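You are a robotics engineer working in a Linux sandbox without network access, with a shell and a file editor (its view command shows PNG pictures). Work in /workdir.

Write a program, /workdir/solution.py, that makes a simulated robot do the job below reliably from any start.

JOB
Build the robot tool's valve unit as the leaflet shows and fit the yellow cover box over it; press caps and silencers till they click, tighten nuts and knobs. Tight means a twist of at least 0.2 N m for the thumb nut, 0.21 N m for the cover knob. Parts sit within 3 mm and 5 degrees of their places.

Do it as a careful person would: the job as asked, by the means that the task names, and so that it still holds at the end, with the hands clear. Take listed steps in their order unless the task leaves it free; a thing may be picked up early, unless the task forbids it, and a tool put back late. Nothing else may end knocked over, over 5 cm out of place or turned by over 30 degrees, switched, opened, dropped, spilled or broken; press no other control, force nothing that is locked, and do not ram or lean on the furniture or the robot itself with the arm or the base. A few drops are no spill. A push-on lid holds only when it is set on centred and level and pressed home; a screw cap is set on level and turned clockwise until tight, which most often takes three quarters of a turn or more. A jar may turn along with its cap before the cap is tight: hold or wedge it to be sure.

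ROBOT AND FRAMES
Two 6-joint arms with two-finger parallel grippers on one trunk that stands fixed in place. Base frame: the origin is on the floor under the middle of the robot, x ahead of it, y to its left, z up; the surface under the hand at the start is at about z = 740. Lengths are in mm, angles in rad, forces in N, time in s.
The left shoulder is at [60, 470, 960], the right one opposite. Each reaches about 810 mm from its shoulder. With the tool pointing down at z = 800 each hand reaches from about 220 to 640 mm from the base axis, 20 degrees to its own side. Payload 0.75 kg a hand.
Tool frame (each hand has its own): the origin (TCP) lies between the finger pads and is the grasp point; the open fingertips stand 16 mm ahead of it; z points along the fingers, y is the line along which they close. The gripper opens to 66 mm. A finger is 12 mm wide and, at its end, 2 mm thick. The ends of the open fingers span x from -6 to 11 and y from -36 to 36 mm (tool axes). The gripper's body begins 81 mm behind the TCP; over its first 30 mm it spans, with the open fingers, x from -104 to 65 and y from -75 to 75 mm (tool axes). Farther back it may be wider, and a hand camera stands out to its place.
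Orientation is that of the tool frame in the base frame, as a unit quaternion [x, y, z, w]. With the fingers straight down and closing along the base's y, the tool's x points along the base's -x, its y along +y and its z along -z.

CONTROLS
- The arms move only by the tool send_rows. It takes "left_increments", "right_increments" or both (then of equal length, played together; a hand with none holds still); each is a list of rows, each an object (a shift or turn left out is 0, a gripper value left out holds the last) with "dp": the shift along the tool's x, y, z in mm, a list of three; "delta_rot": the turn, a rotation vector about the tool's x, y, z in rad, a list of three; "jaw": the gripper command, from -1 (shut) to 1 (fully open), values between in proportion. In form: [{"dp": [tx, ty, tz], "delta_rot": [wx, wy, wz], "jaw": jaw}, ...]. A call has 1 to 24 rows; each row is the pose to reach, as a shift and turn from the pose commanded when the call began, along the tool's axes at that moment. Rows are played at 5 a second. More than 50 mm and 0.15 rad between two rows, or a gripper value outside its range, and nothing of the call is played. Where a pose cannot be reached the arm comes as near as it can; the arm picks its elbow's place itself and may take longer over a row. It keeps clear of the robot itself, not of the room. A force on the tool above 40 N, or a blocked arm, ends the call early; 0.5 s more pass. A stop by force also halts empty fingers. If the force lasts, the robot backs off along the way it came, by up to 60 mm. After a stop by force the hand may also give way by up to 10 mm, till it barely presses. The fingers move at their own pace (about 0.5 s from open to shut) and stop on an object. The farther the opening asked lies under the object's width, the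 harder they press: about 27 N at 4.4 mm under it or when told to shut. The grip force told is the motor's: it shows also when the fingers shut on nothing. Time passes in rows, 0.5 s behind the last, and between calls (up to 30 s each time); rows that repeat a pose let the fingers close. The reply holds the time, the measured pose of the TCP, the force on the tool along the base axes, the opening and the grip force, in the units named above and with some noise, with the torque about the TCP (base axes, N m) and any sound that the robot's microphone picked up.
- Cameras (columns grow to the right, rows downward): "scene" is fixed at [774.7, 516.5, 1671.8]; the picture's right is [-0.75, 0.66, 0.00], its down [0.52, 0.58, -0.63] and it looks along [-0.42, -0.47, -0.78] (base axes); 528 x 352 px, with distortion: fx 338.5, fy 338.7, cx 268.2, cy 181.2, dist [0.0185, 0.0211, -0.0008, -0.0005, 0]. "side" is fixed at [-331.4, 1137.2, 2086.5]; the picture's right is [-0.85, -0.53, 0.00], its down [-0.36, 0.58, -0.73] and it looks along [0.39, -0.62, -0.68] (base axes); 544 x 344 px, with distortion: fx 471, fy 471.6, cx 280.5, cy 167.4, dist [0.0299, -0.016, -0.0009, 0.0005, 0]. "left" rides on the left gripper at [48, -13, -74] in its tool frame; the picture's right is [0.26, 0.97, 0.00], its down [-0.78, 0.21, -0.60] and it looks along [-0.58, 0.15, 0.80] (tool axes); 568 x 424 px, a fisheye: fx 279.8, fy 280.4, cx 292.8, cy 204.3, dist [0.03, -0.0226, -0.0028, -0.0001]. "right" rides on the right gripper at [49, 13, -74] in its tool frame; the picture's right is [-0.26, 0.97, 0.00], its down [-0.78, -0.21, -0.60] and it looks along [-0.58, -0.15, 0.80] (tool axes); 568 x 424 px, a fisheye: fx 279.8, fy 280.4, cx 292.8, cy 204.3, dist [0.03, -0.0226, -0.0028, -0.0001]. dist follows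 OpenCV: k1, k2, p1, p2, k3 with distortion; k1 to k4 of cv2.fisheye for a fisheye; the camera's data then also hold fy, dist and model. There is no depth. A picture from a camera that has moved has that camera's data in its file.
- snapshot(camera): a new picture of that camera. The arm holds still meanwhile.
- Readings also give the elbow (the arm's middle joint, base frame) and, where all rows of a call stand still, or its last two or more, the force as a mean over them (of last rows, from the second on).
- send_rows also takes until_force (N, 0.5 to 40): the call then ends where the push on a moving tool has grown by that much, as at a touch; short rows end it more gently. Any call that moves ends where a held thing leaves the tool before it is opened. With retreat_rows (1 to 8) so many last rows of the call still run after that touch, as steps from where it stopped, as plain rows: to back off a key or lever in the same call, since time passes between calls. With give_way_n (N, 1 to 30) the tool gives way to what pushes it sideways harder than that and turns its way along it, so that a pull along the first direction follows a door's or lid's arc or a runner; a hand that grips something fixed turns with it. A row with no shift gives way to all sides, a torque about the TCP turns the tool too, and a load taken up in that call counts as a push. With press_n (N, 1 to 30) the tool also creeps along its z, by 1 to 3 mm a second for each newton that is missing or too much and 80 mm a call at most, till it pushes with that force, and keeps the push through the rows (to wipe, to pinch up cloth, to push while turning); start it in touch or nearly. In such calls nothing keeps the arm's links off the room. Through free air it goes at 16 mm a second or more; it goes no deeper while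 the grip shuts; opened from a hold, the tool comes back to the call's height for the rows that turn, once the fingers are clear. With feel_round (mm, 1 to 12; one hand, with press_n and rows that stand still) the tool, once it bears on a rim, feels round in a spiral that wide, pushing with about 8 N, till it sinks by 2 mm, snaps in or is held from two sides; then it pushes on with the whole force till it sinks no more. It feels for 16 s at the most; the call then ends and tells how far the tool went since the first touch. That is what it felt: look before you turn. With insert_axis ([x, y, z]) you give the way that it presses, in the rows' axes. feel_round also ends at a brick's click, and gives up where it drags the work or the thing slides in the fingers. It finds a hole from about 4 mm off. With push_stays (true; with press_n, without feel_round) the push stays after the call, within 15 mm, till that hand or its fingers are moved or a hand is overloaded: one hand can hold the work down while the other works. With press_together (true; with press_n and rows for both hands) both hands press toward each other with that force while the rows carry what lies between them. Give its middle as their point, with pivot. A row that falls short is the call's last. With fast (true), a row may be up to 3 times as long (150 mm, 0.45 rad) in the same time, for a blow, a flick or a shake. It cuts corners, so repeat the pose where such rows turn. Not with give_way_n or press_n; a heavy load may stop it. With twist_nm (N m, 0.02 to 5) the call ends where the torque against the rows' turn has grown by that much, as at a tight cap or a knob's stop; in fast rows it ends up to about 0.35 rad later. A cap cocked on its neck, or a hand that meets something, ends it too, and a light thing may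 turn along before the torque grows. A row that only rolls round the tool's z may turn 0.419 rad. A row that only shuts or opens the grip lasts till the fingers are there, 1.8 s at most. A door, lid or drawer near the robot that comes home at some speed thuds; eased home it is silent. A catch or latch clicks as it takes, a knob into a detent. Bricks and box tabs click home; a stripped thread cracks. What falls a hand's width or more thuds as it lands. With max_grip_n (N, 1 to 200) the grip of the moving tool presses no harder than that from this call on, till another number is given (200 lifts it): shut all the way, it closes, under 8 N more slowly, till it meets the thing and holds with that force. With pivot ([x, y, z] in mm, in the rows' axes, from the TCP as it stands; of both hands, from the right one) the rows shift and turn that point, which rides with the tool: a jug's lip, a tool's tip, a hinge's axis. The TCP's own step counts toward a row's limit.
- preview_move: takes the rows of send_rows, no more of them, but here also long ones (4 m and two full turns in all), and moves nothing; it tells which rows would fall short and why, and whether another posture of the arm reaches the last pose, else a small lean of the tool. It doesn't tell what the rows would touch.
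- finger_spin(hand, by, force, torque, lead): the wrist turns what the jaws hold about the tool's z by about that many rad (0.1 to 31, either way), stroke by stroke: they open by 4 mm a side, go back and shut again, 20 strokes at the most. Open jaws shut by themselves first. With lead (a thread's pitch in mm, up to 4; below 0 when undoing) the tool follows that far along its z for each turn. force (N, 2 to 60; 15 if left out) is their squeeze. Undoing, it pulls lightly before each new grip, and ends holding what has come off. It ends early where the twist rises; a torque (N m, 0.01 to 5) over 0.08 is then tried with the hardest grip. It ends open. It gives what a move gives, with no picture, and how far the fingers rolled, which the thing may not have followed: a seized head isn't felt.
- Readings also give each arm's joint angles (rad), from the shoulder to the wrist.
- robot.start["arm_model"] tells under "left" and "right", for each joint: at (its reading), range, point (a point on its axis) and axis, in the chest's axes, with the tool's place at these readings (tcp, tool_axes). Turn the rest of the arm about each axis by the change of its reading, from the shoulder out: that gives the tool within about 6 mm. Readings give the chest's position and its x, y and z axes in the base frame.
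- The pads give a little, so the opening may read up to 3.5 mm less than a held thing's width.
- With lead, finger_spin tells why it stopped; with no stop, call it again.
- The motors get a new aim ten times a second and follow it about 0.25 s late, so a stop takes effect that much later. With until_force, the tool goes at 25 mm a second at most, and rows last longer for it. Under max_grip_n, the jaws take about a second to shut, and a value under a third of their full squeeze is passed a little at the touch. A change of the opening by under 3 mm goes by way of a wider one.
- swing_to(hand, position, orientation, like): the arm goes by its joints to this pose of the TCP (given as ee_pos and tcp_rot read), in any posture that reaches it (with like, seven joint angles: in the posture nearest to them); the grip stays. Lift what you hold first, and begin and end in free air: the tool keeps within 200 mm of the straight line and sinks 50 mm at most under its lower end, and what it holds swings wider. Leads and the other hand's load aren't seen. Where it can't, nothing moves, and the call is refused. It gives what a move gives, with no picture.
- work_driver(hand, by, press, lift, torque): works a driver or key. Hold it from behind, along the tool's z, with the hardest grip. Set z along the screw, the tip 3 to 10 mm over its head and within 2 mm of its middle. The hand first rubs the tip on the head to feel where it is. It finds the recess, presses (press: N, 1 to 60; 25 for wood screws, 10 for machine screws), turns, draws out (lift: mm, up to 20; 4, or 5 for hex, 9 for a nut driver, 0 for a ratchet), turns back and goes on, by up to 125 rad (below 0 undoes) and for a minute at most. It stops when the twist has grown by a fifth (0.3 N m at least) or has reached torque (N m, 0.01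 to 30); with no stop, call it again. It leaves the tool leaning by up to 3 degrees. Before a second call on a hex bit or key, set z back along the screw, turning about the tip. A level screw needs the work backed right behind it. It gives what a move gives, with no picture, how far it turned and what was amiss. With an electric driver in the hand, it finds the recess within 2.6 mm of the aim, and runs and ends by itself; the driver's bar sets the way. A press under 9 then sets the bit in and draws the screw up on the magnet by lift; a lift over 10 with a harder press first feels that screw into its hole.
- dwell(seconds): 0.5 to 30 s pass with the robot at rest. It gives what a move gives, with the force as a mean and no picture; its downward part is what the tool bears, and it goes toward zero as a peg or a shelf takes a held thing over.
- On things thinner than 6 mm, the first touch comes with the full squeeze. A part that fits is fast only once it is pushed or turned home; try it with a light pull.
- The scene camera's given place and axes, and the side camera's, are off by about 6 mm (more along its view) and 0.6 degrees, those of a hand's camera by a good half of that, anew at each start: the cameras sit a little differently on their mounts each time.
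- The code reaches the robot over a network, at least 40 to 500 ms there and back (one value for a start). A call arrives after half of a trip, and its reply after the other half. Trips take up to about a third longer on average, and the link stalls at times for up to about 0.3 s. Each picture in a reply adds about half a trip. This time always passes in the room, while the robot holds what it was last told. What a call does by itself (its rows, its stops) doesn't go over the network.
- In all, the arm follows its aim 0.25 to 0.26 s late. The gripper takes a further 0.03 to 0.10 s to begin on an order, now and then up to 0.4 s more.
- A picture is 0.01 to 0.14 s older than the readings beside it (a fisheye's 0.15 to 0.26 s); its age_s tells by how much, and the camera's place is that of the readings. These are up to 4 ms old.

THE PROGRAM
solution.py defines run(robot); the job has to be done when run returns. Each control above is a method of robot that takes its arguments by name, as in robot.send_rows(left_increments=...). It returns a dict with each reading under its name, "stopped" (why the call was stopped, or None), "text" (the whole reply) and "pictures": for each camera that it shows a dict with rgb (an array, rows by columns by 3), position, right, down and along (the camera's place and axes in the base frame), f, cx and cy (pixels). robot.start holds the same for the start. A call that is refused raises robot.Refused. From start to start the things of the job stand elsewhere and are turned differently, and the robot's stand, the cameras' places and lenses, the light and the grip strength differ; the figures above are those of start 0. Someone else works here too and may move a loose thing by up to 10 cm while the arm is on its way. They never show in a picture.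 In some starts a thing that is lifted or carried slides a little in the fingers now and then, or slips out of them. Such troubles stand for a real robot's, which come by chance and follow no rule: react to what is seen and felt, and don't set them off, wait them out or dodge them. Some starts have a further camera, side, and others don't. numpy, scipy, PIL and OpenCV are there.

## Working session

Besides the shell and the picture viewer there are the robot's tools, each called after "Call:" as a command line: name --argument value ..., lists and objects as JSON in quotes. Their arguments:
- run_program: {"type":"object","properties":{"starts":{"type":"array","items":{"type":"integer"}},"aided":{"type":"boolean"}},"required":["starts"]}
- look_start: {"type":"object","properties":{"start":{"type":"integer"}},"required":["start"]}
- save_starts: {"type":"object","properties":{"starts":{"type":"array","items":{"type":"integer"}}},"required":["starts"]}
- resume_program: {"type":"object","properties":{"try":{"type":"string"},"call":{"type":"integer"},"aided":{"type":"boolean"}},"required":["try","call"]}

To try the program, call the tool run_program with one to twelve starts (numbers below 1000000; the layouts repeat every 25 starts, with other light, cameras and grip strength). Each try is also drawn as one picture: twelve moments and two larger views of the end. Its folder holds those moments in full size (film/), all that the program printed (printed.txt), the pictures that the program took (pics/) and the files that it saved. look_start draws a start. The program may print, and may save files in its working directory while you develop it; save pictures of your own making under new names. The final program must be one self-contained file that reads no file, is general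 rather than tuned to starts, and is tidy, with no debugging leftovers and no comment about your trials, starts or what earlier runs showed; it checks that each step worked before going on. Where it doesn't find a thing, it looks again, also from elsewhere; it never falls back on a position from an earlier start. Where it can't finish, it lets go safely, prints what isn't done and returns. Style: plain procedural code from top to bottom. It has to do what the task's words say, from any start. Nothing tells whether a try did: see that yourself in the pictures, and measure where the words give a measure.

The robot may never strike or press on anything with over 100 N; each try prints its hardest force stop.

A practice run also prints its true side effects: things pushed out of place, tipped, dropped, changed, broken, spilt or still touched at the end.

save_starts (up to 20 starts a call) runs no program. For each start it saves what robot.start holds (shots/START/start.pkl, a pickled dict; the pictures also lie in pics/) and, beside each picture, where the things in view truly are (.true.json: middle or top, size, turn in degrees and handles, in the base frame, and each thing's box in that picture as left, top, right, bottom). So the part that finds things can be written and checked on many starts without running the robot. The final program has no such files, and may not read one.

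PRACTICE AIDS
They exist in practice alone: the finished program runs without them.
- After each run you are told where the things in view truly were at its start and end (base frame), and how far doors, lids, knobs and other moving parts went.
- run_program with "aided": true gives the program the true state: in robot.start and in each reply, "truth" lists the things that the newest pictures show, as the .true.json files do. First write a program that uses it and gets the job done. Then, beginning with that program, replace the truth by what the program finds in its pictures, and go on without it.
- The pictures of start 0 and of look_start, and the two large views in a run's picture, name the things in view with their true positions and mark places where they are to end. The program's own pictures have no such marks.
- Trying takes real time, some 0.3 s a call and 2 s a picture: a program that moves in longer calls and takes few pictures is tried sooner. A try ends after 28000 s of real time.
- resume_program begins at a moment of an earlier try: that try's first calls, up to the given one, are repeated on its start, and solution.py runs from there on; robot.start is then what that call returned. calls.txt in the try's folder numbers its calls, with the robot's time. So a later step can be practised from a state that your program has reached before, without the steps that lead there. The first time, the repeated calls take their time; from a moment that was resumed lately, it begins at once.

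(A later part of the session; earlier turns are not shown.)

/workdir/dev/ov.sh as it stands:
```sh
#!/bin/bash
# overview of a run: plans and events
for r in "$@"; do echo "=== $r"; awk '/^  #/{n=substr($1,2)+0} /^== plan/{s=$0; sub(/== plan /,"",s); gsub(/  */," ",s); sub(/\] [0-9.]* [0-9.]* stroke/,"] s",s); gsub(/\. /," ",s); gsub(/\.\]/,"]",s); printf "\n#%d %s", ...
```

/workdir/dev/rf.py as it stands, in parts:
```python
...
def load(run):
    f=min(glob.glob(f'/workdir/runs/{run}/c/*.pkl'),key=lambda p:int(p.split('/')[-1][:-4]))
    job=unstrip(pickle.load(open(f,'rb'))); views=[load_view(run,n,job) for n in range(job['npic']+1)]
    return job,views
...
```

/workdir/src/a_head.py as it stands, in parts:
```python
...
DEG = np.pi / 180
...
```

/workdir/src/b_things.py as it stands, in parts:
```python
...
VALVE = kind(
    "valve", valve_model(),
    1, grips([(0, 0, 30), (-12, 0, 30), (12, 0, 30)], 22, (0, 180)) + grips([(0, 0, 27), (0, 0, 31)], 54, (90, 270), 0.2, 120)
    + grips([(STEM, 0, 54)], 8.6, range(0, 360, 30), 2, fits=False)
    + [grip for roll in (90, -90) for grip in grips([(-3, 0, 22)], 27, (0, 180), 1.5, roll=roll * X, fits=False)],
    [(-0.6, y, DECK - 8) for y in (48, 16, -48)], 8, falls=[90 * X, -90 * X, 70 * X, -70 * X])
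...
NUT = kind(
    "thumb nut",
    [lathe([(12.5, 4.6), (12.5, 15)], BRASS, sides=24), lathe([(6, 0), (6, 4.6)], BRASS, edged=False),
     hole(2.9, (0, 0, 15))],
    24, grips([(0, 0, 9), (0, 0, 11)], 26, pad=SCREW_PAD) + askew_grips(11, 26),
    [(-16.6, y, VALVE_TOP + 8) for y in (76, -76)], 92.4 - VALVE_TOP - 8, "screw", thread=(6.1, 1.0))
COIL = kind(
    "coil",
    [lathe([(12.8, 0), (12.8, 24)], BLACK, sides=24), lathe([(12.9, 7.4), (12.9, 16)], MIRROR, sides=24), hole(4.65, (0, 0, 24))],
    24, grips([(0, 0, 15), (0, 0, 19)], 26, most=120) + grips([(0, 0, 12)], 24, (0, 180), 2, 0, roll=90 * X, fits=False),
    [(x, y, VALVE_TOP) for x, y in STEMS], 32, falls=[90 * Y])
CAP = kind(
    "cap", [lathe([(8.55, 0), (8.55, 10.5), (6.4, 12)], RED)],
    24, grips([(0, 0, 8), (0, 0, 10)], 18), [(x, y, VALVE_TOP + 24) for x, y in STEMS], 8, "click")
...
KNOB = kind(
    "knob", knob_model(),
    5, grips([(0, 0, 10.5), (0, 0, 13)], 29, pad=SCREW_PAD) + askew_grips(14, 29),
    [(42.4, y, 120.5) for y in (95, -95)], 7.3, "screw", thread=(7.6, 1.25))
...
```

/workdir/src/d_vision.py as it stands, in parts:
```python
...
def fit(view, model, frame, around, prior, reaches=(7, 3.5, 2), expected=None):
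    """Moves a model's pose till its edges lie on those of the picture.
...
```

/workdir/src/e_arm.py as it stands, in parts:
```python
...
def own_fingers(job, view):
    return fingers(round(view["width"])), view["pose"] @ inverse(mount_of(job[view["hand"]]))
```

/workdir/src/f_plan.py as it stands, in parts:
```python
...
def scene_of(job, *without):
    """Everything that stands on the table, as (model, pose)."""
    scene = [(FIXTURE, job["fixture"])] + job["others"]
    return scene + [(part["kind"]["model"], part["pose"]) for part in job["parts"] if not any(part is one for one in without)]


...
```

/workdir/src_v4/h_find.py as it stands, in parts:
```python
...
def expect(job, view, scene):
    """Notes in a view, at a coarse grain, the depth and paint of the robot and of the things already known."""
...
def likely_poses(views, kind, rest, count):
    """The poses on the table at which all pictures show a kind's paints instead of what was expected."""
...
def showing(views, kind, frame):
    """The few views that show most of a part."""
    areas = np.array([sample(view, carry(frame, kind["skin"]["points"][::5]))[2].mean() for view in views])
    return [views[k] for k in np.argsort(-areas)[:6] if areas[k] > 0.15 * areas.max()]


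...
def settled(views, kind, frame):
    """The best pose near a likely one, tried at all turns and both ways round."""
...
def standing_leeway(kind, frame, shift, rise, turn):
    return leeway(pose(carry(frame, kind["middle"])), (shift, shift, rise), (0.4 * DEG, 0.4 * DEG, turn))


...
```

View /workdir/tmp/a.png

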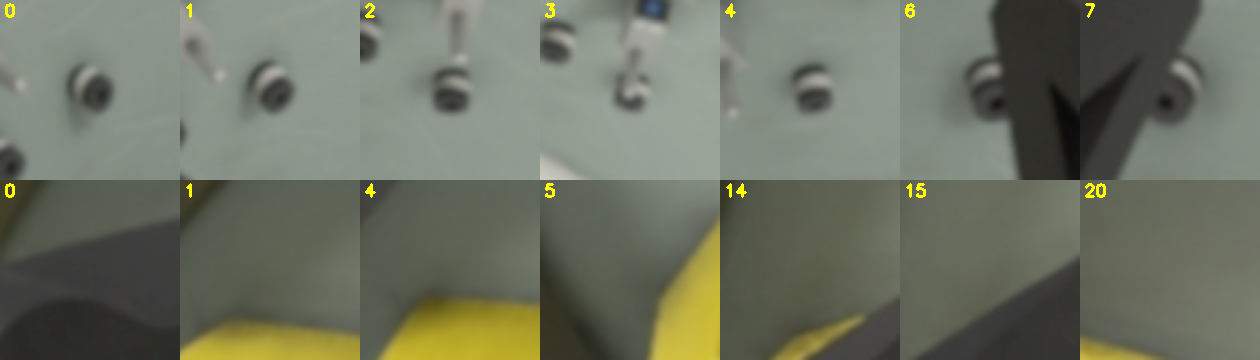

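```bash
cd /workdir && cat > dev/t80.py <<'E'
exec(open('/workdir/dev/rf.py').read())
for run in sys.argv[1:]:
    job,views=load(run); parts=job['parts']; o=[]
    def shares(kind,F,vs,scene):
        prior=standing_leeway(kind,F,5,0.1,8*DEG if len(kind['turns'])<24 or F[2,2]<.9 else .001)
        r=[fit(v,kind['model'],F,[own_fingers(job,v)]+scene,prior,(5,3,2)) for v in vs[:4]]
        n=np.array([len(x['edges']['points']) if x['count'] else 0 for x in r]); s=np.array([x['share'] for x in r])
        return s@n/(n.sum()+1)
    for p in parts:
        for v in views: 
            if 'ways' not in v: expect(job,v,scene_of(job)[:5])
        o.append((shares(p['kind'],p['pose'],showing(views,p['kind'],p['pose']),scene_of(job,p)),p['kind']['name']))
    for v in views: expect(job,v,scene_of(job))
    g=[]
    for kind in (COIL,KNOB,VALVE,NUT,CAP):
        for rest in kind['rests'][:2]:
            for F in likely_poses(views,kind,rest,2):
                s=settled(views,kind,F)
                if s['total']>0.3*s['area']+30: g.append('%s %.2f/%d sh %.2f'%(kind['name'],s['total']/s['area'],s['area'],shares(kind,s['pose'],s['views'],scene_of(job))))
    print(run[-3:],['%s %.2f'%(n,s) for s,n in sorted(o)[:3]],'GHOSTS',g,flush=True)
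E
(python dev/t80.py $(ls runs | grep 021_ | head -6) > tmp/o1.txt &  python dev/t80.py $(ls runs | grep 021_ | tail -6) > tmp/o2.txt; wait); cat tmp/o1.txt tmp/o2.txt | cut -c1-330
```

```text
300 ['thumb nut 0.73', 'thumb nut 0.79', 'cap 0.82'] GHOSTS ['coil 1.11/612 sh 0.26', 'coil 1.03/837 sh 0.24', 'coil 1.06/846 sh 0.24', 'coil 0.95/765 sh 0.14', 'knob 1.19/765 sh 0.18', 'knob 0.99/657 sh 0.29', 'thumb nut 1.54/342 sh 0.37', 'thumb nut 1.50/414 sh 0.31', 'cap 0.62/540 sh 0.39', 'cap 0.60/558 sh 0.64']
301 ['thumb nut 0.81', 'thumb nut 0.82', 'cap 0.83'] GHOSTS ['thumb nut 1.11/99 sh 0.58', 'thumb nut 0.33/1080 sh 0.62', 'cap 0.70/324 sh 0.78', 'cap 0.53/486 sh 0.69']
302 ['coil 0.03', 'thumb nut 0.67', 'cap 0.73'] GHOSTS ['coil 0.88/1179 sh 0.91', 'coil 0.83/1215 sh 0.17', 'coil 0.54/1134 sh 0.54', 'coil 0.94/1521 sh 0.05', 'knob 0.84/972 sh 0.59', 'knob 0.79/1125 sh 0.21', 'thumb nut 1.69/261 sh 0.26', 'thumb nut 0.40/576 sh 0.00', 'cap 0.91/315 sh 0.65', 'cap 0.69/315 sh 0.23']
303 ['knob 0.73', 'valve 0.84', 'thumb nut 0.84'] GHOSTS ['coil 0.81/243 sh 0.39', 'coil 0.53/468 sh 0.30', 'knob 0.62/459 sh 0.35', 'knob 0.86/207 sh 0.47', 'thumb nut 0.86/459 sh 0.57', 'thumb nut 0.54/207 sh 0.10']
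304 ['thumb nut 0.79', 'thumb nut 0.83', 'cap 0.84'] GHOSTS ['thumb nut 0.97/252 sh 0.36', 'thumb nut 0.65/243 sh 0.09', 'cap 0.75/396 sh 0.37']
306 ['clamp bar 0.81', 'cap 0.85', 'silencer 0.85'] GHOSTS ['thumb nut 1.72/108 sh 0.00', 'cap 0.70/513 sh 0.38', 'cap 0.38/504 sh 0.84']
308 ['valve 0.81', 'cap 0.82', 'cap 0.83'] GHOSTS ['thumb nut 2.46/54 sh 0.00', 'thumb nut 0.37/747 sh 0.61', 'cap 0.81/279 sh 0.28', 'cap 0.71/369 sh 0.56']
313 ['cap 0.73', 'cap 0.79', 'clamp bar 0.80'] GHOSTS ['thumb nut 1.42/198 sh 0.50', 'thumb nut 1.54/279 sh 0.49', 'cap 0.67/279 sh 0.45', 'cap 0.47/387 sh 0.71']
314 ['thumb nut 0.82', 'valve 0.87', 'clamp bar 0.88'] GHOSTS ['thumb nut 1.00/423 sh 0.29', 'thumb nut 1.62/63 sh 0.45', 'cap 1.11/360 sh 0.25', 'cap 0.49/414 sh 0.79']
316 ['cap 0.78', 'cap 0.78', 'valve 0.83'] GHOSTS ['thumb nut 1.29/369 sh 0.41', 'thumb nut 2.03/252 sh 0.31', 'cap 0.84/423 sh 0.19']
318 ['cap 0.73', 'knob 0.73', 'clamp bar 0.76'] GHOSTS ['valve 0.36/3501 sh 0.21', 'thumb nut 1.49/333 sh 0.26', 'thumb nut 1.29/423 sh 0.29', 'cap 0.50/495 sh 0.89']
323 ['thumb nut 0.78', 'clamp bar 0.82', 'valve 0.84'] GHOSTS ['thumb nut 1.90/126 sh 0.00', 'thumb nut 0.38/405 sh 0.79', 'cap 0.66/477 sh 0.64', 'cap 0.37/684 sh 0.89']
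```

```bash
cd /workdir && G="nut" W=400 dev/ov.sh $(ls runs | grep 021_) | grep final | sed -E 's/cost.*tilt//; s/\[[^]]*\]//g; s/thumb nut//' | awk '{s=$2" "$3" "$5" "$6":"; for(i=7;i<=NF;i++) if($i+0>5.3||$i~/[A-Z]/) s=s" "$i; print s}'; for r in runs/021_*; do grep -m1 -o "pick/rise.* g [0-9.]*" $r/trace.txt | sed 's/.* g//' ; done | tr '\n' ' '
```

```text
left 0>0 315 pull3.6: 5.4
right 0>0 300 pull11.2: 5.8 6.1T 6.2T 6.3T 6.3T
left 0>0 315 pull-0.0: 5.4
left 0>0 315 pull-0.2: 6.0T 6.1T 6.2T 6.3T
left 16>16 330 LOST:
left 16>16 330 pull0.4: 5.4
right 8>8 285 pull1.6: 5.5 6.3 STOP 6.9 7.0T 7.0T 6.3 6.7T 6.8T
left 16>16 315 pull0.9: 5.4
right 24>24 210 pull0.2: 5.8 STOP 6.3 STOP STOP 6.7 STOP 7.2 STOP 7.6 7.9 STOP 6.2 6.3T 6.4T STOP 8.3 STOP 8.7 STOP 9.2 STOP STOP 9.4
left 0>0 315 pull1.3: 5.4
right 35>35 165 STOP: 5.5 6.0 6.1T STOP 6.5 6.5T 6.2T 6.3T
left 8>8 300 pull2.1: 5.4
left 16>16 180 pull1.1: 5.5 6.0 6.2T STOP 6.3 STOP 6.5 STOP 6.8 6.9T 6.2 6.3T 6.4T
right 16>16 120 LOST:
right 16>16 120 pull20.7: 5.4
right 16>16 315 pull1.0: 6.1T 6.2T 5.7 6.1 6.2T 6.2T
left 16>16 315 LOST:
left 16>16 315 pull0.9: 5.4
right 24>24 90 pull0.2: 5.5 5.7 6.0 6.1T 6.2T 6.3 6.3T 6.4T
left 0>0 300 pull0.3: 5.4
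right 0>0 300 pull15.4: 5.8 6.3T 6.3T 6.2 6.3T 6.3T
left 0>0 315 pull14.5: 5.4
right 0>0 300 pull1.4: 5.8 STOP 6.5 6.6T 6.7T 6.3 OOR STOP 6.3T 6.4T
left 0>0 315 pull0.2: 5.4
left 0>0 315 pull6.3: 6.1 6.4T 6.5T 6.3 6.4T STOP 6.7 6.8T
right 0>0 285 pull0.0: 5.4
right 0>0 315 OOR: OOR 6.1 6.2T 6.2T 6.2 7.0 7.1T 7.2T
 31.8  32.9  32.8  21.8  33.1  25.3  33.2  33.2  33.1  25.1  21.4  33.1 
```

```bash
cd /workdir && for r in 302 304 306 316 318; do echo == $r; awk '/== plan thumb/{p=1} /== plan coil/{p=0} p' runs/021_start$r/trace.txt | grep -B3 -A1 -E "stroke.*stopped in row" | grep -B3 -A1 -E "stroke.*(limit at|left the tool|blocked)" | sed 's/stopped in row \([0-9]*\) ([a-z ]*)/ROW\1/; s/{.*}//; s/  */ /g; s/\[ /[/g; s/ \]/]/g' | cut -c1-150 | head -11; done
```

```text
== 302
 #308 t=710 r 4 screw_down/come_down [369.7 -24.7 846.2] off [0.5 -0.4 0.3] 0.3 deg F [2. 2. 4.] Tz 0.03 w 36.2 g 0.0 
 #309 t=711 r 1 t/screw_down/set_fingers [368.6 -23.3 845.7] off [-0.7 1. -0.3] 0.4 deg F [11. 13. 7.] Tz 0.03 w 24.6 g 33.0 
 #310 t=718 r 24 screw_down/stroke [359.3 -28.5 845.1] off [-8.5 -5.3 -0.9] 124.5 deg F [-15. -23. 9.] Tz 0.39 w 21.4 g 33.0 
 #311 t=722 r 18 screw_down/stroke [348.8 -17.2 843.3] off [-19. 6. -2.7] 74.7 deg F [7. 13. 4.] Tz -0.07 w 0.0 g 25.5 ROW9: the held thing left the t
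 stroke 3.67 False sunk 6.9 height -0.4
== 304
 #411 t=908 r 3 screw_down/turn_back [429.5 -78.3 860.5] off [4.7 2.3 10.7] 1.7 deg F [-9. -6. 2.] Tz -0.06 w 36.2 g 0.1 
 #412 t=909 r 5 screw_down/come_down [424.6 -80. 847.6] off [-0.2 0.5 1.9] 0.5 deg F [2. 1. 5.] Tz 0.23 w 36.2 g 0.1 
 #413 t=910 r 1 t/screw_down/set_fingers [424.7 -80. 847.1] off [-0.1 0.6 1.4] 0.7 deg F [4. 2. 5.] Tz 0.31 w 23.5 g 33.3 
 #414 t=917 r 24 screw_down/stroke [403.3 -61.6 834.8] off [-16.7 7.5 -10.9] 30.0 deg F [7. 14. -2.] Tz -0.12 w 0.1 g 24.4 ROW22: the held thing left 
 stroke 2.40 False sunk 6.5 height -8.6
== 306
 #322 t=731 l 6 screw_down/come_down [416.4 23.7 847.3] off [2. 0.1 1.5] 0.3 deg F [2. -2. 5.] Tz 0.06 w 36.1 g 0.0 
 #323 t=733 l 4 screw_down/come_down [413.9 22.8 845.9] off [-0.5 -0.8 0.2] 0.2 deg F [-0. -1. 3.] Tz 0.01 w 36.1 g 0.0 
 #324 t=734 l 1 t/screw_down/set_fingers [413.3 23.7 845.3] off [-1.1 0.1 -0.4] 0.6 deg F [-7. 11. 3.] Tz 0.06 w 24.0 g 25.1 
 #325 t=736 l 24 screw_down/stroke [398.4 17.1 841.9] off [-21.3 -9.6 -3.8] 160.4 deg F [-10. 16. 0.] Tz -0.04 w 0.0 g 20.1 ROW4: the held thing left 
 stroke 0.35 False sunk 6.3 height -3.4
--
 #328 t=739 l 5 screw_down/come_down [413.9 22. 847.8] off [-0.5 -1.6 2.1] 0.4 deg F [2. -3. 4.] Tz 0.09 w 35.9 g 0.1 
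 #329 t=741 l 4 screw_down/come_down [415.7 23. 845.7] off [1.3 -0.6 -0.1] 0.2 deg F [2. -2. 4.] Tz 0.03 w 35.9 g 0.0 
 #330 t=742 l 1 t/screw_down/set_fingers [414.8 24.5 844.2] off [0.4 0.9 -1.5] 0.5 deg F [1. -3. 8.] Tz 0.09 w 24.5 g 25.3 
 #331 t=747 l 24 screw_down/stroke [410.6 43.4 842.8] off [-9.2 16.7 -3.] 86.5 deg F [2. -0. 8.] Tz -0.03 w 0.2 g 19.7 ROW16: the force on the tool pa
 stroke 1.63 False sunk 6.5 height -2.6
== 316
 #410 t=1020 r 4 screw_down/come_down [419. -77.2 844.4] off [-0.2 -0.4 -0.5] 0.3 deg F [1. 1. 5.] Tz -0.02 w 36.1 g 0.1 
 #411 t=1022 r 1 t/screw_down/set_fingers [418.1 -75.7 844.1] off [-1.1 1. -0.9] 0.4 deg F [-4. -2. 4.] Tz -0.02 w 25.0 g 24.9 
 #412 t=1028 r 24 screw_down/stroke [416.6 -76.6 843.4] off [-2.6 0.1 -1.5] 139.3 deg F [6. 8. 1.] Tz 0.38 w 23.5 g 25.1 
 #413 t=1033 r 20 screw_down/stroke [406.3 -62.1 844.9] off [-12.9 14.7 -0.1] 45.8 deg F [5. 6. 0.] Tz -0.03 w 0.0 g 18.1 ROW16: the held thing left t
 stroke 4.40 False sunk 6.5 height 1.6
== 318
 #345 t=820 l 4 screw_down/come_down [432.5 177.8 847.3] off [1.6 -0.2 1.8] 0.5 deg F [2. -1. 5.] Tz -0.06 w 36.4 g 0.0 
 #346 t=822 l 4 screw_down/come_down [431.6 177. 847.] off [0.6 -1. 1.6] 0.2 deg F [2. -1. 4.] Tz -0.04 w 36.4 g 0.0 
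 #347 t=823 l 1 n/screw_down/set_fingers [431.9 177.9 845.6] off [0.9 -0.1 0.2] 0.3 deg F [4. -3. 7.] Tz 0.1 w 23.9 g 20.2 
 #348 t=829 l 24 screw_down/stroke [414.4 175.2 844.8] off [-16.6 -2.8 -0.6] 150.9 deg F [-5. 3. 2.] Tz -0.04 w 0.0 g 15.0 ROW16: the held thing left 
 stroke 1.79 False sunk 6.7 height 0.9
```

```bash
cd /workdir && wc -l src/* && cat src/a_head.py src/b_things.py
```

```text
    99 src/a_head.py
    75 src/b_solids.py
   173 src/b_things.py
    28 src/c_colours.py
   233 src/d_vision.py
   257 src/e_arm.py
   260 src/f_plan.py
   106 src/g_survey.py
   204 src/h_find.py
   371 src/i_handle.py
    39 src/j_run.py
    60 src/z_dev.py
  1905 total
"""Builds the valve unit as the leaflet shows it and fits the cover over it.

Every part is modelled as a few convex solids. The hand cameras find parts, the
fixture and the part in the hand by fitting these models to the pictures, so each
move is made relative to what is seen. Lengths are in mm, angles in rad.
"""
import functools
import itertools

import cv2
import numpy as np
from scipy.spatial import ConvexHull
from scipy.spatial.transform import Rotation

cv2.setNumThreads(1)

TABLE_Z = 740.0
TABLE_SPAN = np.array([(-225.0, -635), (490, 635)])  # from the fixture
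DEG = np.pi / 180
X, Y, Z = np.eye(3)


# ------------------------------------------------------------------ poses (4 x 4 matrices)

def pose(place=(0, 0, 0), turn=(0, 0, 0)):
    """A pose from a position and a rotation vector or matrix."""
    turn = np.asarray(turn, float)
    frame = np.eye(4)
    frame[:3, :3] = turn if turn.ndim == 2 else cv2.Rodrigues(turn)[0]
    frame[:3, 3] = place
    return frame


def spin(axis, angle):
    return pose(turn=axis * angle)


def turns_round(count):
    return np.array([spin(Z, k * 2 * np.pi / count) for k in range(count)])


def inverse(frame):
    return pose(-frame[:3, 3] @ frame[:3, :3], frame[:3, :3].T)


def carry(frame, points):
    return np.asarray(points, float) @ frame[:3, :3].T + frame[:3, 3]


def turn_of(frame):
    return Rotation.from_matrix(frame[:3, :3]).as_rotvec()


def shifted(frame, shift):
    return pose(frame[:3, 3] + shift, frame[:3, :3])


def turned(frame, turn, pivot):
    """The pose after a turn (rotation vector) about a point."""
    return pose(pivot, turn) @ pose(-np.asarray(pivot, float)) @ frame


def gaps(frames):
    """Shifts and small turns by which poses differ from no move."""
    skew = frames[..., :3, :3] - np.swapaxes(frames[..., :3, :3], -1, -2)
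    return np.concatenate([frames[..., :3, 3], skew[..., [2, 0, 1], [1, 2, 0]] / 2], -1)


def length(vector):
    return float(np.linalg.norm(vector))


def unit(vectors):
    return vectors / (np.linalg.norm(vectors, axis=-1, keepdims=True) + 1e-12)


def wrap(angle):
    return (angle + np.pi) % (2 * np.pi) - np.pi


def angle_between(one, other):
    return float(np.arccos(np.clip(unit(one) @ unit(other), -1, 1)))


def about(axis, angles):
    """Rotation matrices about the x (0), y (1) or z (2) axis."""
    one, two = (axis + 1) % 3, (axis + 2) % 3
    turns = np.zeros(np.shape(angles) + (3, 3))
    turns[..., axis, axis] = 1
    turns[..., one, one] = turns[..., two, two] = np.cos(angles)
    turns[..., two, one] = np.sin(angles)
    turns[..., one, two] = -turns[..., two, one]
    return turns


def tool_pose(place, yaw=0.0, tilt=0.0):
    """Fingers down, turned about the vertical, then tilted towards the way the camera faces."""
    return pose(place, about(2, yaw) @ about(1, -tilt) @ np.diag([-1.0, 1, -1]))


def fingers(width):
    """The two fingers in the tool frame, at an opening."""
    model = []
    for side in (1, -1):
        corners = [(-1.8, 0.3, 16), (8.2, 0.3, 16), (-1.8, 2.1, 16), (8.2, 2.1, 16),
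                   (19.9, 4.4, -42), (19.9, 27, -42), (-27.4, 7.3, -57), (-27.4, 24, -57)]
        near, far = side * (width / 2 + 4), side * (width / 2 + 26)
        model += [solid([(x, side * (y + width / 2), z) for x, y, z in corners], BLACK, creased=False),
                  lathe([(12, near), (12, far)], BLACK, (20, 0, -53), -X * np.pi / 2, sides=10, edged=False),
                  box((-29, 26), (near, far), (-85, -55), BLACK, edged=False)]
    return model


def hand_points(opening):
    """Points all over the hand in the tool frame; its body is taken a little larger than it is."""
    tips = fingers(opening)[::3]
    body = [box((-34, 32), (-79, 79), (-104, -77), BLACK), box((-38, 38), (-40, 40), (-235, -104), BLACK),
            box((-108, -38), (-38, 38), (-150, -101), BLACK), box((32, 67), (-28, 28), (-102, -72), BLACK),
            box((-31, 34), (-opening / 2 - 29, opening / 2 + 29), (-77, -42), BLACK)]
    return np.concatenate([piece["points"] for piece in tips] + [skin(tips, 4.5)["points"], skin(body, 8)["points"]]
                          + [piece["points"][::3] for piece in body])


def fixture_model():
    """The base with the manifold, from the middle of its foot; the hoses are on the -x side."""
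    model = [box((-102.1, 101.8), (-134.5, 134.5), (1, 11.3), NAVY),
             box((-53.8, 83.5), (-109.3, 109.3), (11.3, 28.4), METAL),
             box((-35.4, 66.1), (-86.7, 86.7), (28.4, DECK), BLUE)]
    for side in (1, -1):
        model += [hole(3.75, (x, side * y, DECK)) for x in (-16.6, 15.4) for y in (16, 48)]
        model += [hole(4.3, (50.3, side * 32, DECK)),
                  lathe([(2.9, DECK), (2.9, 91.4), (1.9, 92.4)], METAL, (-16.6, side * 76, 0), sides=10),
                  lathe([(3.8, 28.4), (3.8, 126.8), (2.8, 127.8)], METAL, (42.4, side * 95, 0), sides=10)]
        model += [lathe([(5.2, 11.3), (5.2, 13.6)], WHITE, (x, side * 126.4, 0), sides=10) for x in (-91.7, 92.9)]
    for y in (-24, 0, 24):
        model += [lathe([(3.7, -89), (3.7, -50)], RED, (0, y, 38.6), Y * np.pi / 2, sides=8),
                  lathe([(5, -50), (5, -35.4)], BRASS, (0, y, 38.6), Y * np.pi / 2, sides=6, edged=False)]
    return model


def block_model(paint):
    body = [box((-26.5, 26.5), (-10.65, 10.65), (8.7, 35.5), paint)]
    return body + [lathe([(2, 0), (3, 1.5), (3, 8.7)], BRASS, (x, 0, 0), sides=10) for x in (-16, 16)]


def valve_model():
    return (block_model(METAL) + [box((-26.5, -20.9), (y - 0.04, y + 0.04), (12.6, 31.8), BLACK, mark=True) for y in (-10.65, 10.65)]
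            + [box((-26.54, -26.46), (-10.65, 10.65), (12.6, 31.8), BLACK, mark=True), hole(4, (-26.8, 0, 22), BLUE, Y * np.pi / 2),
               lathe([(4.3, 35.5), (4.3, 66.7), (2.9, 68.1)], METAL, (STEM, 0, 0), sides=16)])


def knob_model():
    flanks = ((-17, 14), (-6, 15.2), (6, 15.2), (17, 14))
    rim = [(r * np.cos((lobe + a) * DEG), r * np.sin((lobe + a) * DEG), z)
           for lobe in range(0, 360, 72) for a, r in flanks for z in (5, 18)]
    return [solid(rim, BLACK), lathe([(7, 0), (7, 5)], BLACK, edged=False), hole(3.6, (0, 0, 18))]


def cover_model():
    model = [rounded((-74.6, 74.6), (-114.7, 114.7), (0, 108.4), 4, YELLOW),
             box((-74.65, -74.55), (-41.5, 41.5), (0, 39.5), OTHER, mark=True),
             box((-60.6, -43.3), (-39.7, 39.7), (108.38, 108.42), BLACK, mark=True),
             lathe([(5.45, -42), (5.45, 42)], BLACK, (0, 0, 142.5), X * np.pi / 2, sides=10)]
    for side in (1, -1):
        model += [hole(5.2, (29.9, side * 95, 108.4)), lathe([(5.45, 108.4), (5.45, 134.5)], BLACK, (0, side * 50, 0), sides=10)]
    return model


DECK, STEM = 48.0, 13.2
FIXTURE = fixture_model()
RACK = ([box((-40.4, 40.4), (-131, 131), (0, 11.8), WHITE)] + [hole(4, (0, y, 11.8)) for y in (-70, -110)]
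        + [hole(3.4, (x, y, 11.8)) for x in (-16, 16) for y in (-29.8, 14.3, 58.4, 102.5)])
BAR_REST = [box((-19, 19), (y - 6, y + 6), (-12, 0.5), METAL) for y in (-51, 51)] + [box((-9, 9), (-45, 45), (-12, -9), WHITE)]
LEAFLET = [solid([(x, y, z) for y in (-210, 210) for x, z in ((0, 0), (138, 283), (240, 0))], WHITE)]
UNEXPLORED = [box((-260, 520), (-700, 700), (0, 152), OTHER),
              solid([(x, y, z) for y in (-350, 310) for x, z in ((215, 0), (353, 290), (540, 290), (540, 0))], OTHER)]
UPPER_LIMB, LOWER_LIMB = [box((-55, 115), (-55, 55), (0, 350), OTHER)], [box((-55, 55), (-55, 55), (-40, 345), OTHER)]
WHOLE_HAND = [box((-50, 75), (-85, 85), (-240, 20), OTHER), box((-115, -50), (-45, 45), (-160, -90), OTHER)]
ROBOT_BASE = ([box((-200, 180), (-690, 690), (770, 830), BLACK)]
              + [lathe([(95, 830), (60, 1000)], BLACK, (60, y, 0), sides=8) for y in (-470, 470)])

PAD, SCREW_PAD, HANDLE_PAD = np.array([(3.0, 0, 11), (0, 0, 11), (2, 0, 3)])
TILTS = (0, 8, 16, 24, 30, 35, 40, 45, 50, 55, 60, 65, 75, 90, 105, 120)


def grips(points, width, yaws=(0,), cost=0.0, most=65, pad=PAD, roll=(0, 0, 0), fits=True):
    """Ways to hold a part: the pads' middle on one of the points, the best first, at all tilts about the closing line.

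    roll turns them all (a rotation vector in degrees). A grip that fits will do for the seat; the others only move the part about.
    """
    tilts = sorted({sign * tilt for tilt in TILTS for sign in (1, -1) if tilt <= most})
    return [dict(tool=pose(point, np.radians(roll)) @ tool_pose((0, 0, 0), yaw * DEG, tilt * DEG) @ pose(-pad),
                 width=width, cost=cost + 0.5 * rank, fits=fits)
            for rank, point in enumerate(points) for yaw in yaws for tilt in tilts]


def askew_grips(height, width):
    """Grips with the closing line aslant, for a round part that no level grip gets at."""
    return [grip for roll in (-22, -12, 12, 22) for grip in grips([(0, 0, height)], width, cost=1, most=50, roll=roll * X, fits=False)]


def handle_grips():
    """Grips on the cover's handle, from all sides from which the open hand clears the box."""
    planes = cover_model()[0]["planes"]
    every = [grip for roll in range(-42, 43, 14) for grip in grips([(0, 0, 142.5)], 11, (90, 270), pad=HANDLE_PAD, roll=roll * Y)]
    return [grip for grip in every if (carry(grip["tool"], hand_points(27)) @ planes[:, :3].T + planes[:, 3]).max(1).min() > 4]


def kind(name, model, alike, holds, seats, entry, fixing="set", falls=(), raised=0, weight=0, thread=None):
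    """A kind of part.

    alike: how often it looks the same in a full turn. entry: how far above its seat it first touches.
    falls: the turns, in degrees, by which it may have fallen over. raised: the height of its own stand.
    weight: in N, where it is enough to bend the arm. thread: how deep it screws down, and its pitch.
    """
    corners = np.concatenate([piece["corners"] for piece in model])
    rests = [pose(Z * raised)] * (raised > 0) + [np.eye(4)]
    for fall in falls:
        fallen = pose(turn=fall * DEG)
        rests.append(shifted(fallen, Z * (0.3 - carry(fallen, corners)[:, 2].min())))
    return dict(name=name, model=model, turns=turns_round(alike),
                round=alike > 2, grips=holds, seats=[pose(seat) for seat in seats], entry=entry, fixing=fixing,
                approach=1.1 * entry + 22, weight=weight, thread=thread,
                rests=rests, corners=corners, middle=(corners.min(0) + corners.max(0)) / 2,
                skin=skin(model, np.ptp(corners, axis=0).max() ** 0.7 / 3.6))


VALVE_TOP = DECK + 28
STEMS = [(STEM - 0.6, y) for y in (48, 16, -48)]
SILENCER = kind(
    "silencer",
    [lathe([(2.2, 0), (3.4, 2), (3.4, 10.5)], BRASS, sides=12), lathe([(8.85, 10.5), (8.85, 15.2)], BRASS),
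     lathe([(7.7, 15.2), (6.9, 36), (5.9, 37)], ORANGE)],
    24, grips([(0, 0, 24), (0, 0, 29)], 15, most=120) + grips([(0, 0, 18.5)], 37, (0, 180), 3, 0, roll=90 * X, fits=False),
    [(50.3, y, DECK - 10) for y in (32, -32)], 10, "click", [95 * Y])
VALVE = kind(
    "valve", valve_model(),
    1, grips([(0, 0, 30), (-12, 0, 30), (12, 0, 30)], 22, (0, 180)) + grips([(0, 0, 27), (0, 0, 31)], 54, (90, 270), 0.2, 120)
    + grips([(STEM, 0, 54)], 8.6, range(0, 360, 30), 2, fits=False)
    + [grip for roll in (90, -90) for grip in grips([(-3, 0, 22)], 27, (0, 180), 1.5, roll=roll * X, fits=False)],
    [(-0.6, y, DECK - 8) for y in (48, 16, -48)], 8, falls=[90 * X, -90 * X, 70 * X, -70 * X])
BLOCK = kind(
    "blanking block", block_model(GREEN),
    2, grips([(0, 0, 30), (-12, 0, 30), (12, 0, 30)], 22) + grips([(0, 0, 27), (0, 0, 31)], 54, (90,), 0.2, 120),
    [(-0.6, -16, DECK - 8)], 8, falls=[90 * X])
BAR = kind(
    "clamp bar", [box((-8.85, 8.85), (-85.6, 85.6), (0.8, 8), BLACK)] + [hole(3.55, (0, y, 8)) for y in (-76, 76)],
    2, grips([(0, y, 7) for y in (0, -16, 16)], 18, (90,), most=45), [(-16.6, 0, VALVE_TOP)], 92.4 - VALVE_TOP, raised=12)
NUT = kind(
    "thumb nut",
    [lathe([(12.5, 4.6), (12.5, 15)], BRASS, sides=24), lathe([(6, 0), (6, 4.6)], BRASS, edged=False),
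     hole(2.9, (0, 0, 15))],
    24, grips([(0, 0, 9), (0, 0, 11)], 26, pad=SCREW_PAD) + askew_grips(11, 26),
    [(-16.6, y, VALVE_TOP + 8) for y in (76, -76)], 92.4 - VALVE_TOP - 8, "screw", thread=(6.1, 1.0))
COIL = kind(
    "coil",
    [lathe([(12.8, 0), (12.8, 24)], BLACK, sides=24), lathe([(12.9, 7.4), (12.9, 16)], MIRROR, sides=24), hole(4.65, (0, 0, 24))],
    24, grips([(0, 0, 15), (0, 0, 19)], 26, most=120) + grips([(0, 0, 12)], 24, (0, 180), 2, 0, roll=90 * X, fits=False),
    [(x, y, VALVE_TOP) for x, y in STEMS], 32, falls=[90 * Y])
CAP = kind(
    "cap", [lathe([(8.55, 0), (8.55, 10.5), (6.4, 12)], RED)],
    24, grips([(0, 0, 8), (0, 0, 10)], 18), [(x, y, VALVE_TOP + 24) for x, y in STEMS], 8, "click")
COVER = kind(
    "cover", cover_model(), 1, handle_grips(), [(12.5, 0, 12)], 116, weight=5)
KNOB = kind(
    "knob", knob_model(),
    5, grips([(0, 0, 10.5), (0, 0, 13)], 29, pad=SCREW_PAD) + askew_grips(14, 29),
    [(42.4, y, 120.5) for y in (95, -95)], 7.3, "screw", thread=(7.6, 1.25))
STEPS = (SILENCER, VALVE, BLOCK, BAR, NUT, COIL, CAP, COVER, KNOB)
NAMES = [each["name"] for each in STEPS]
```

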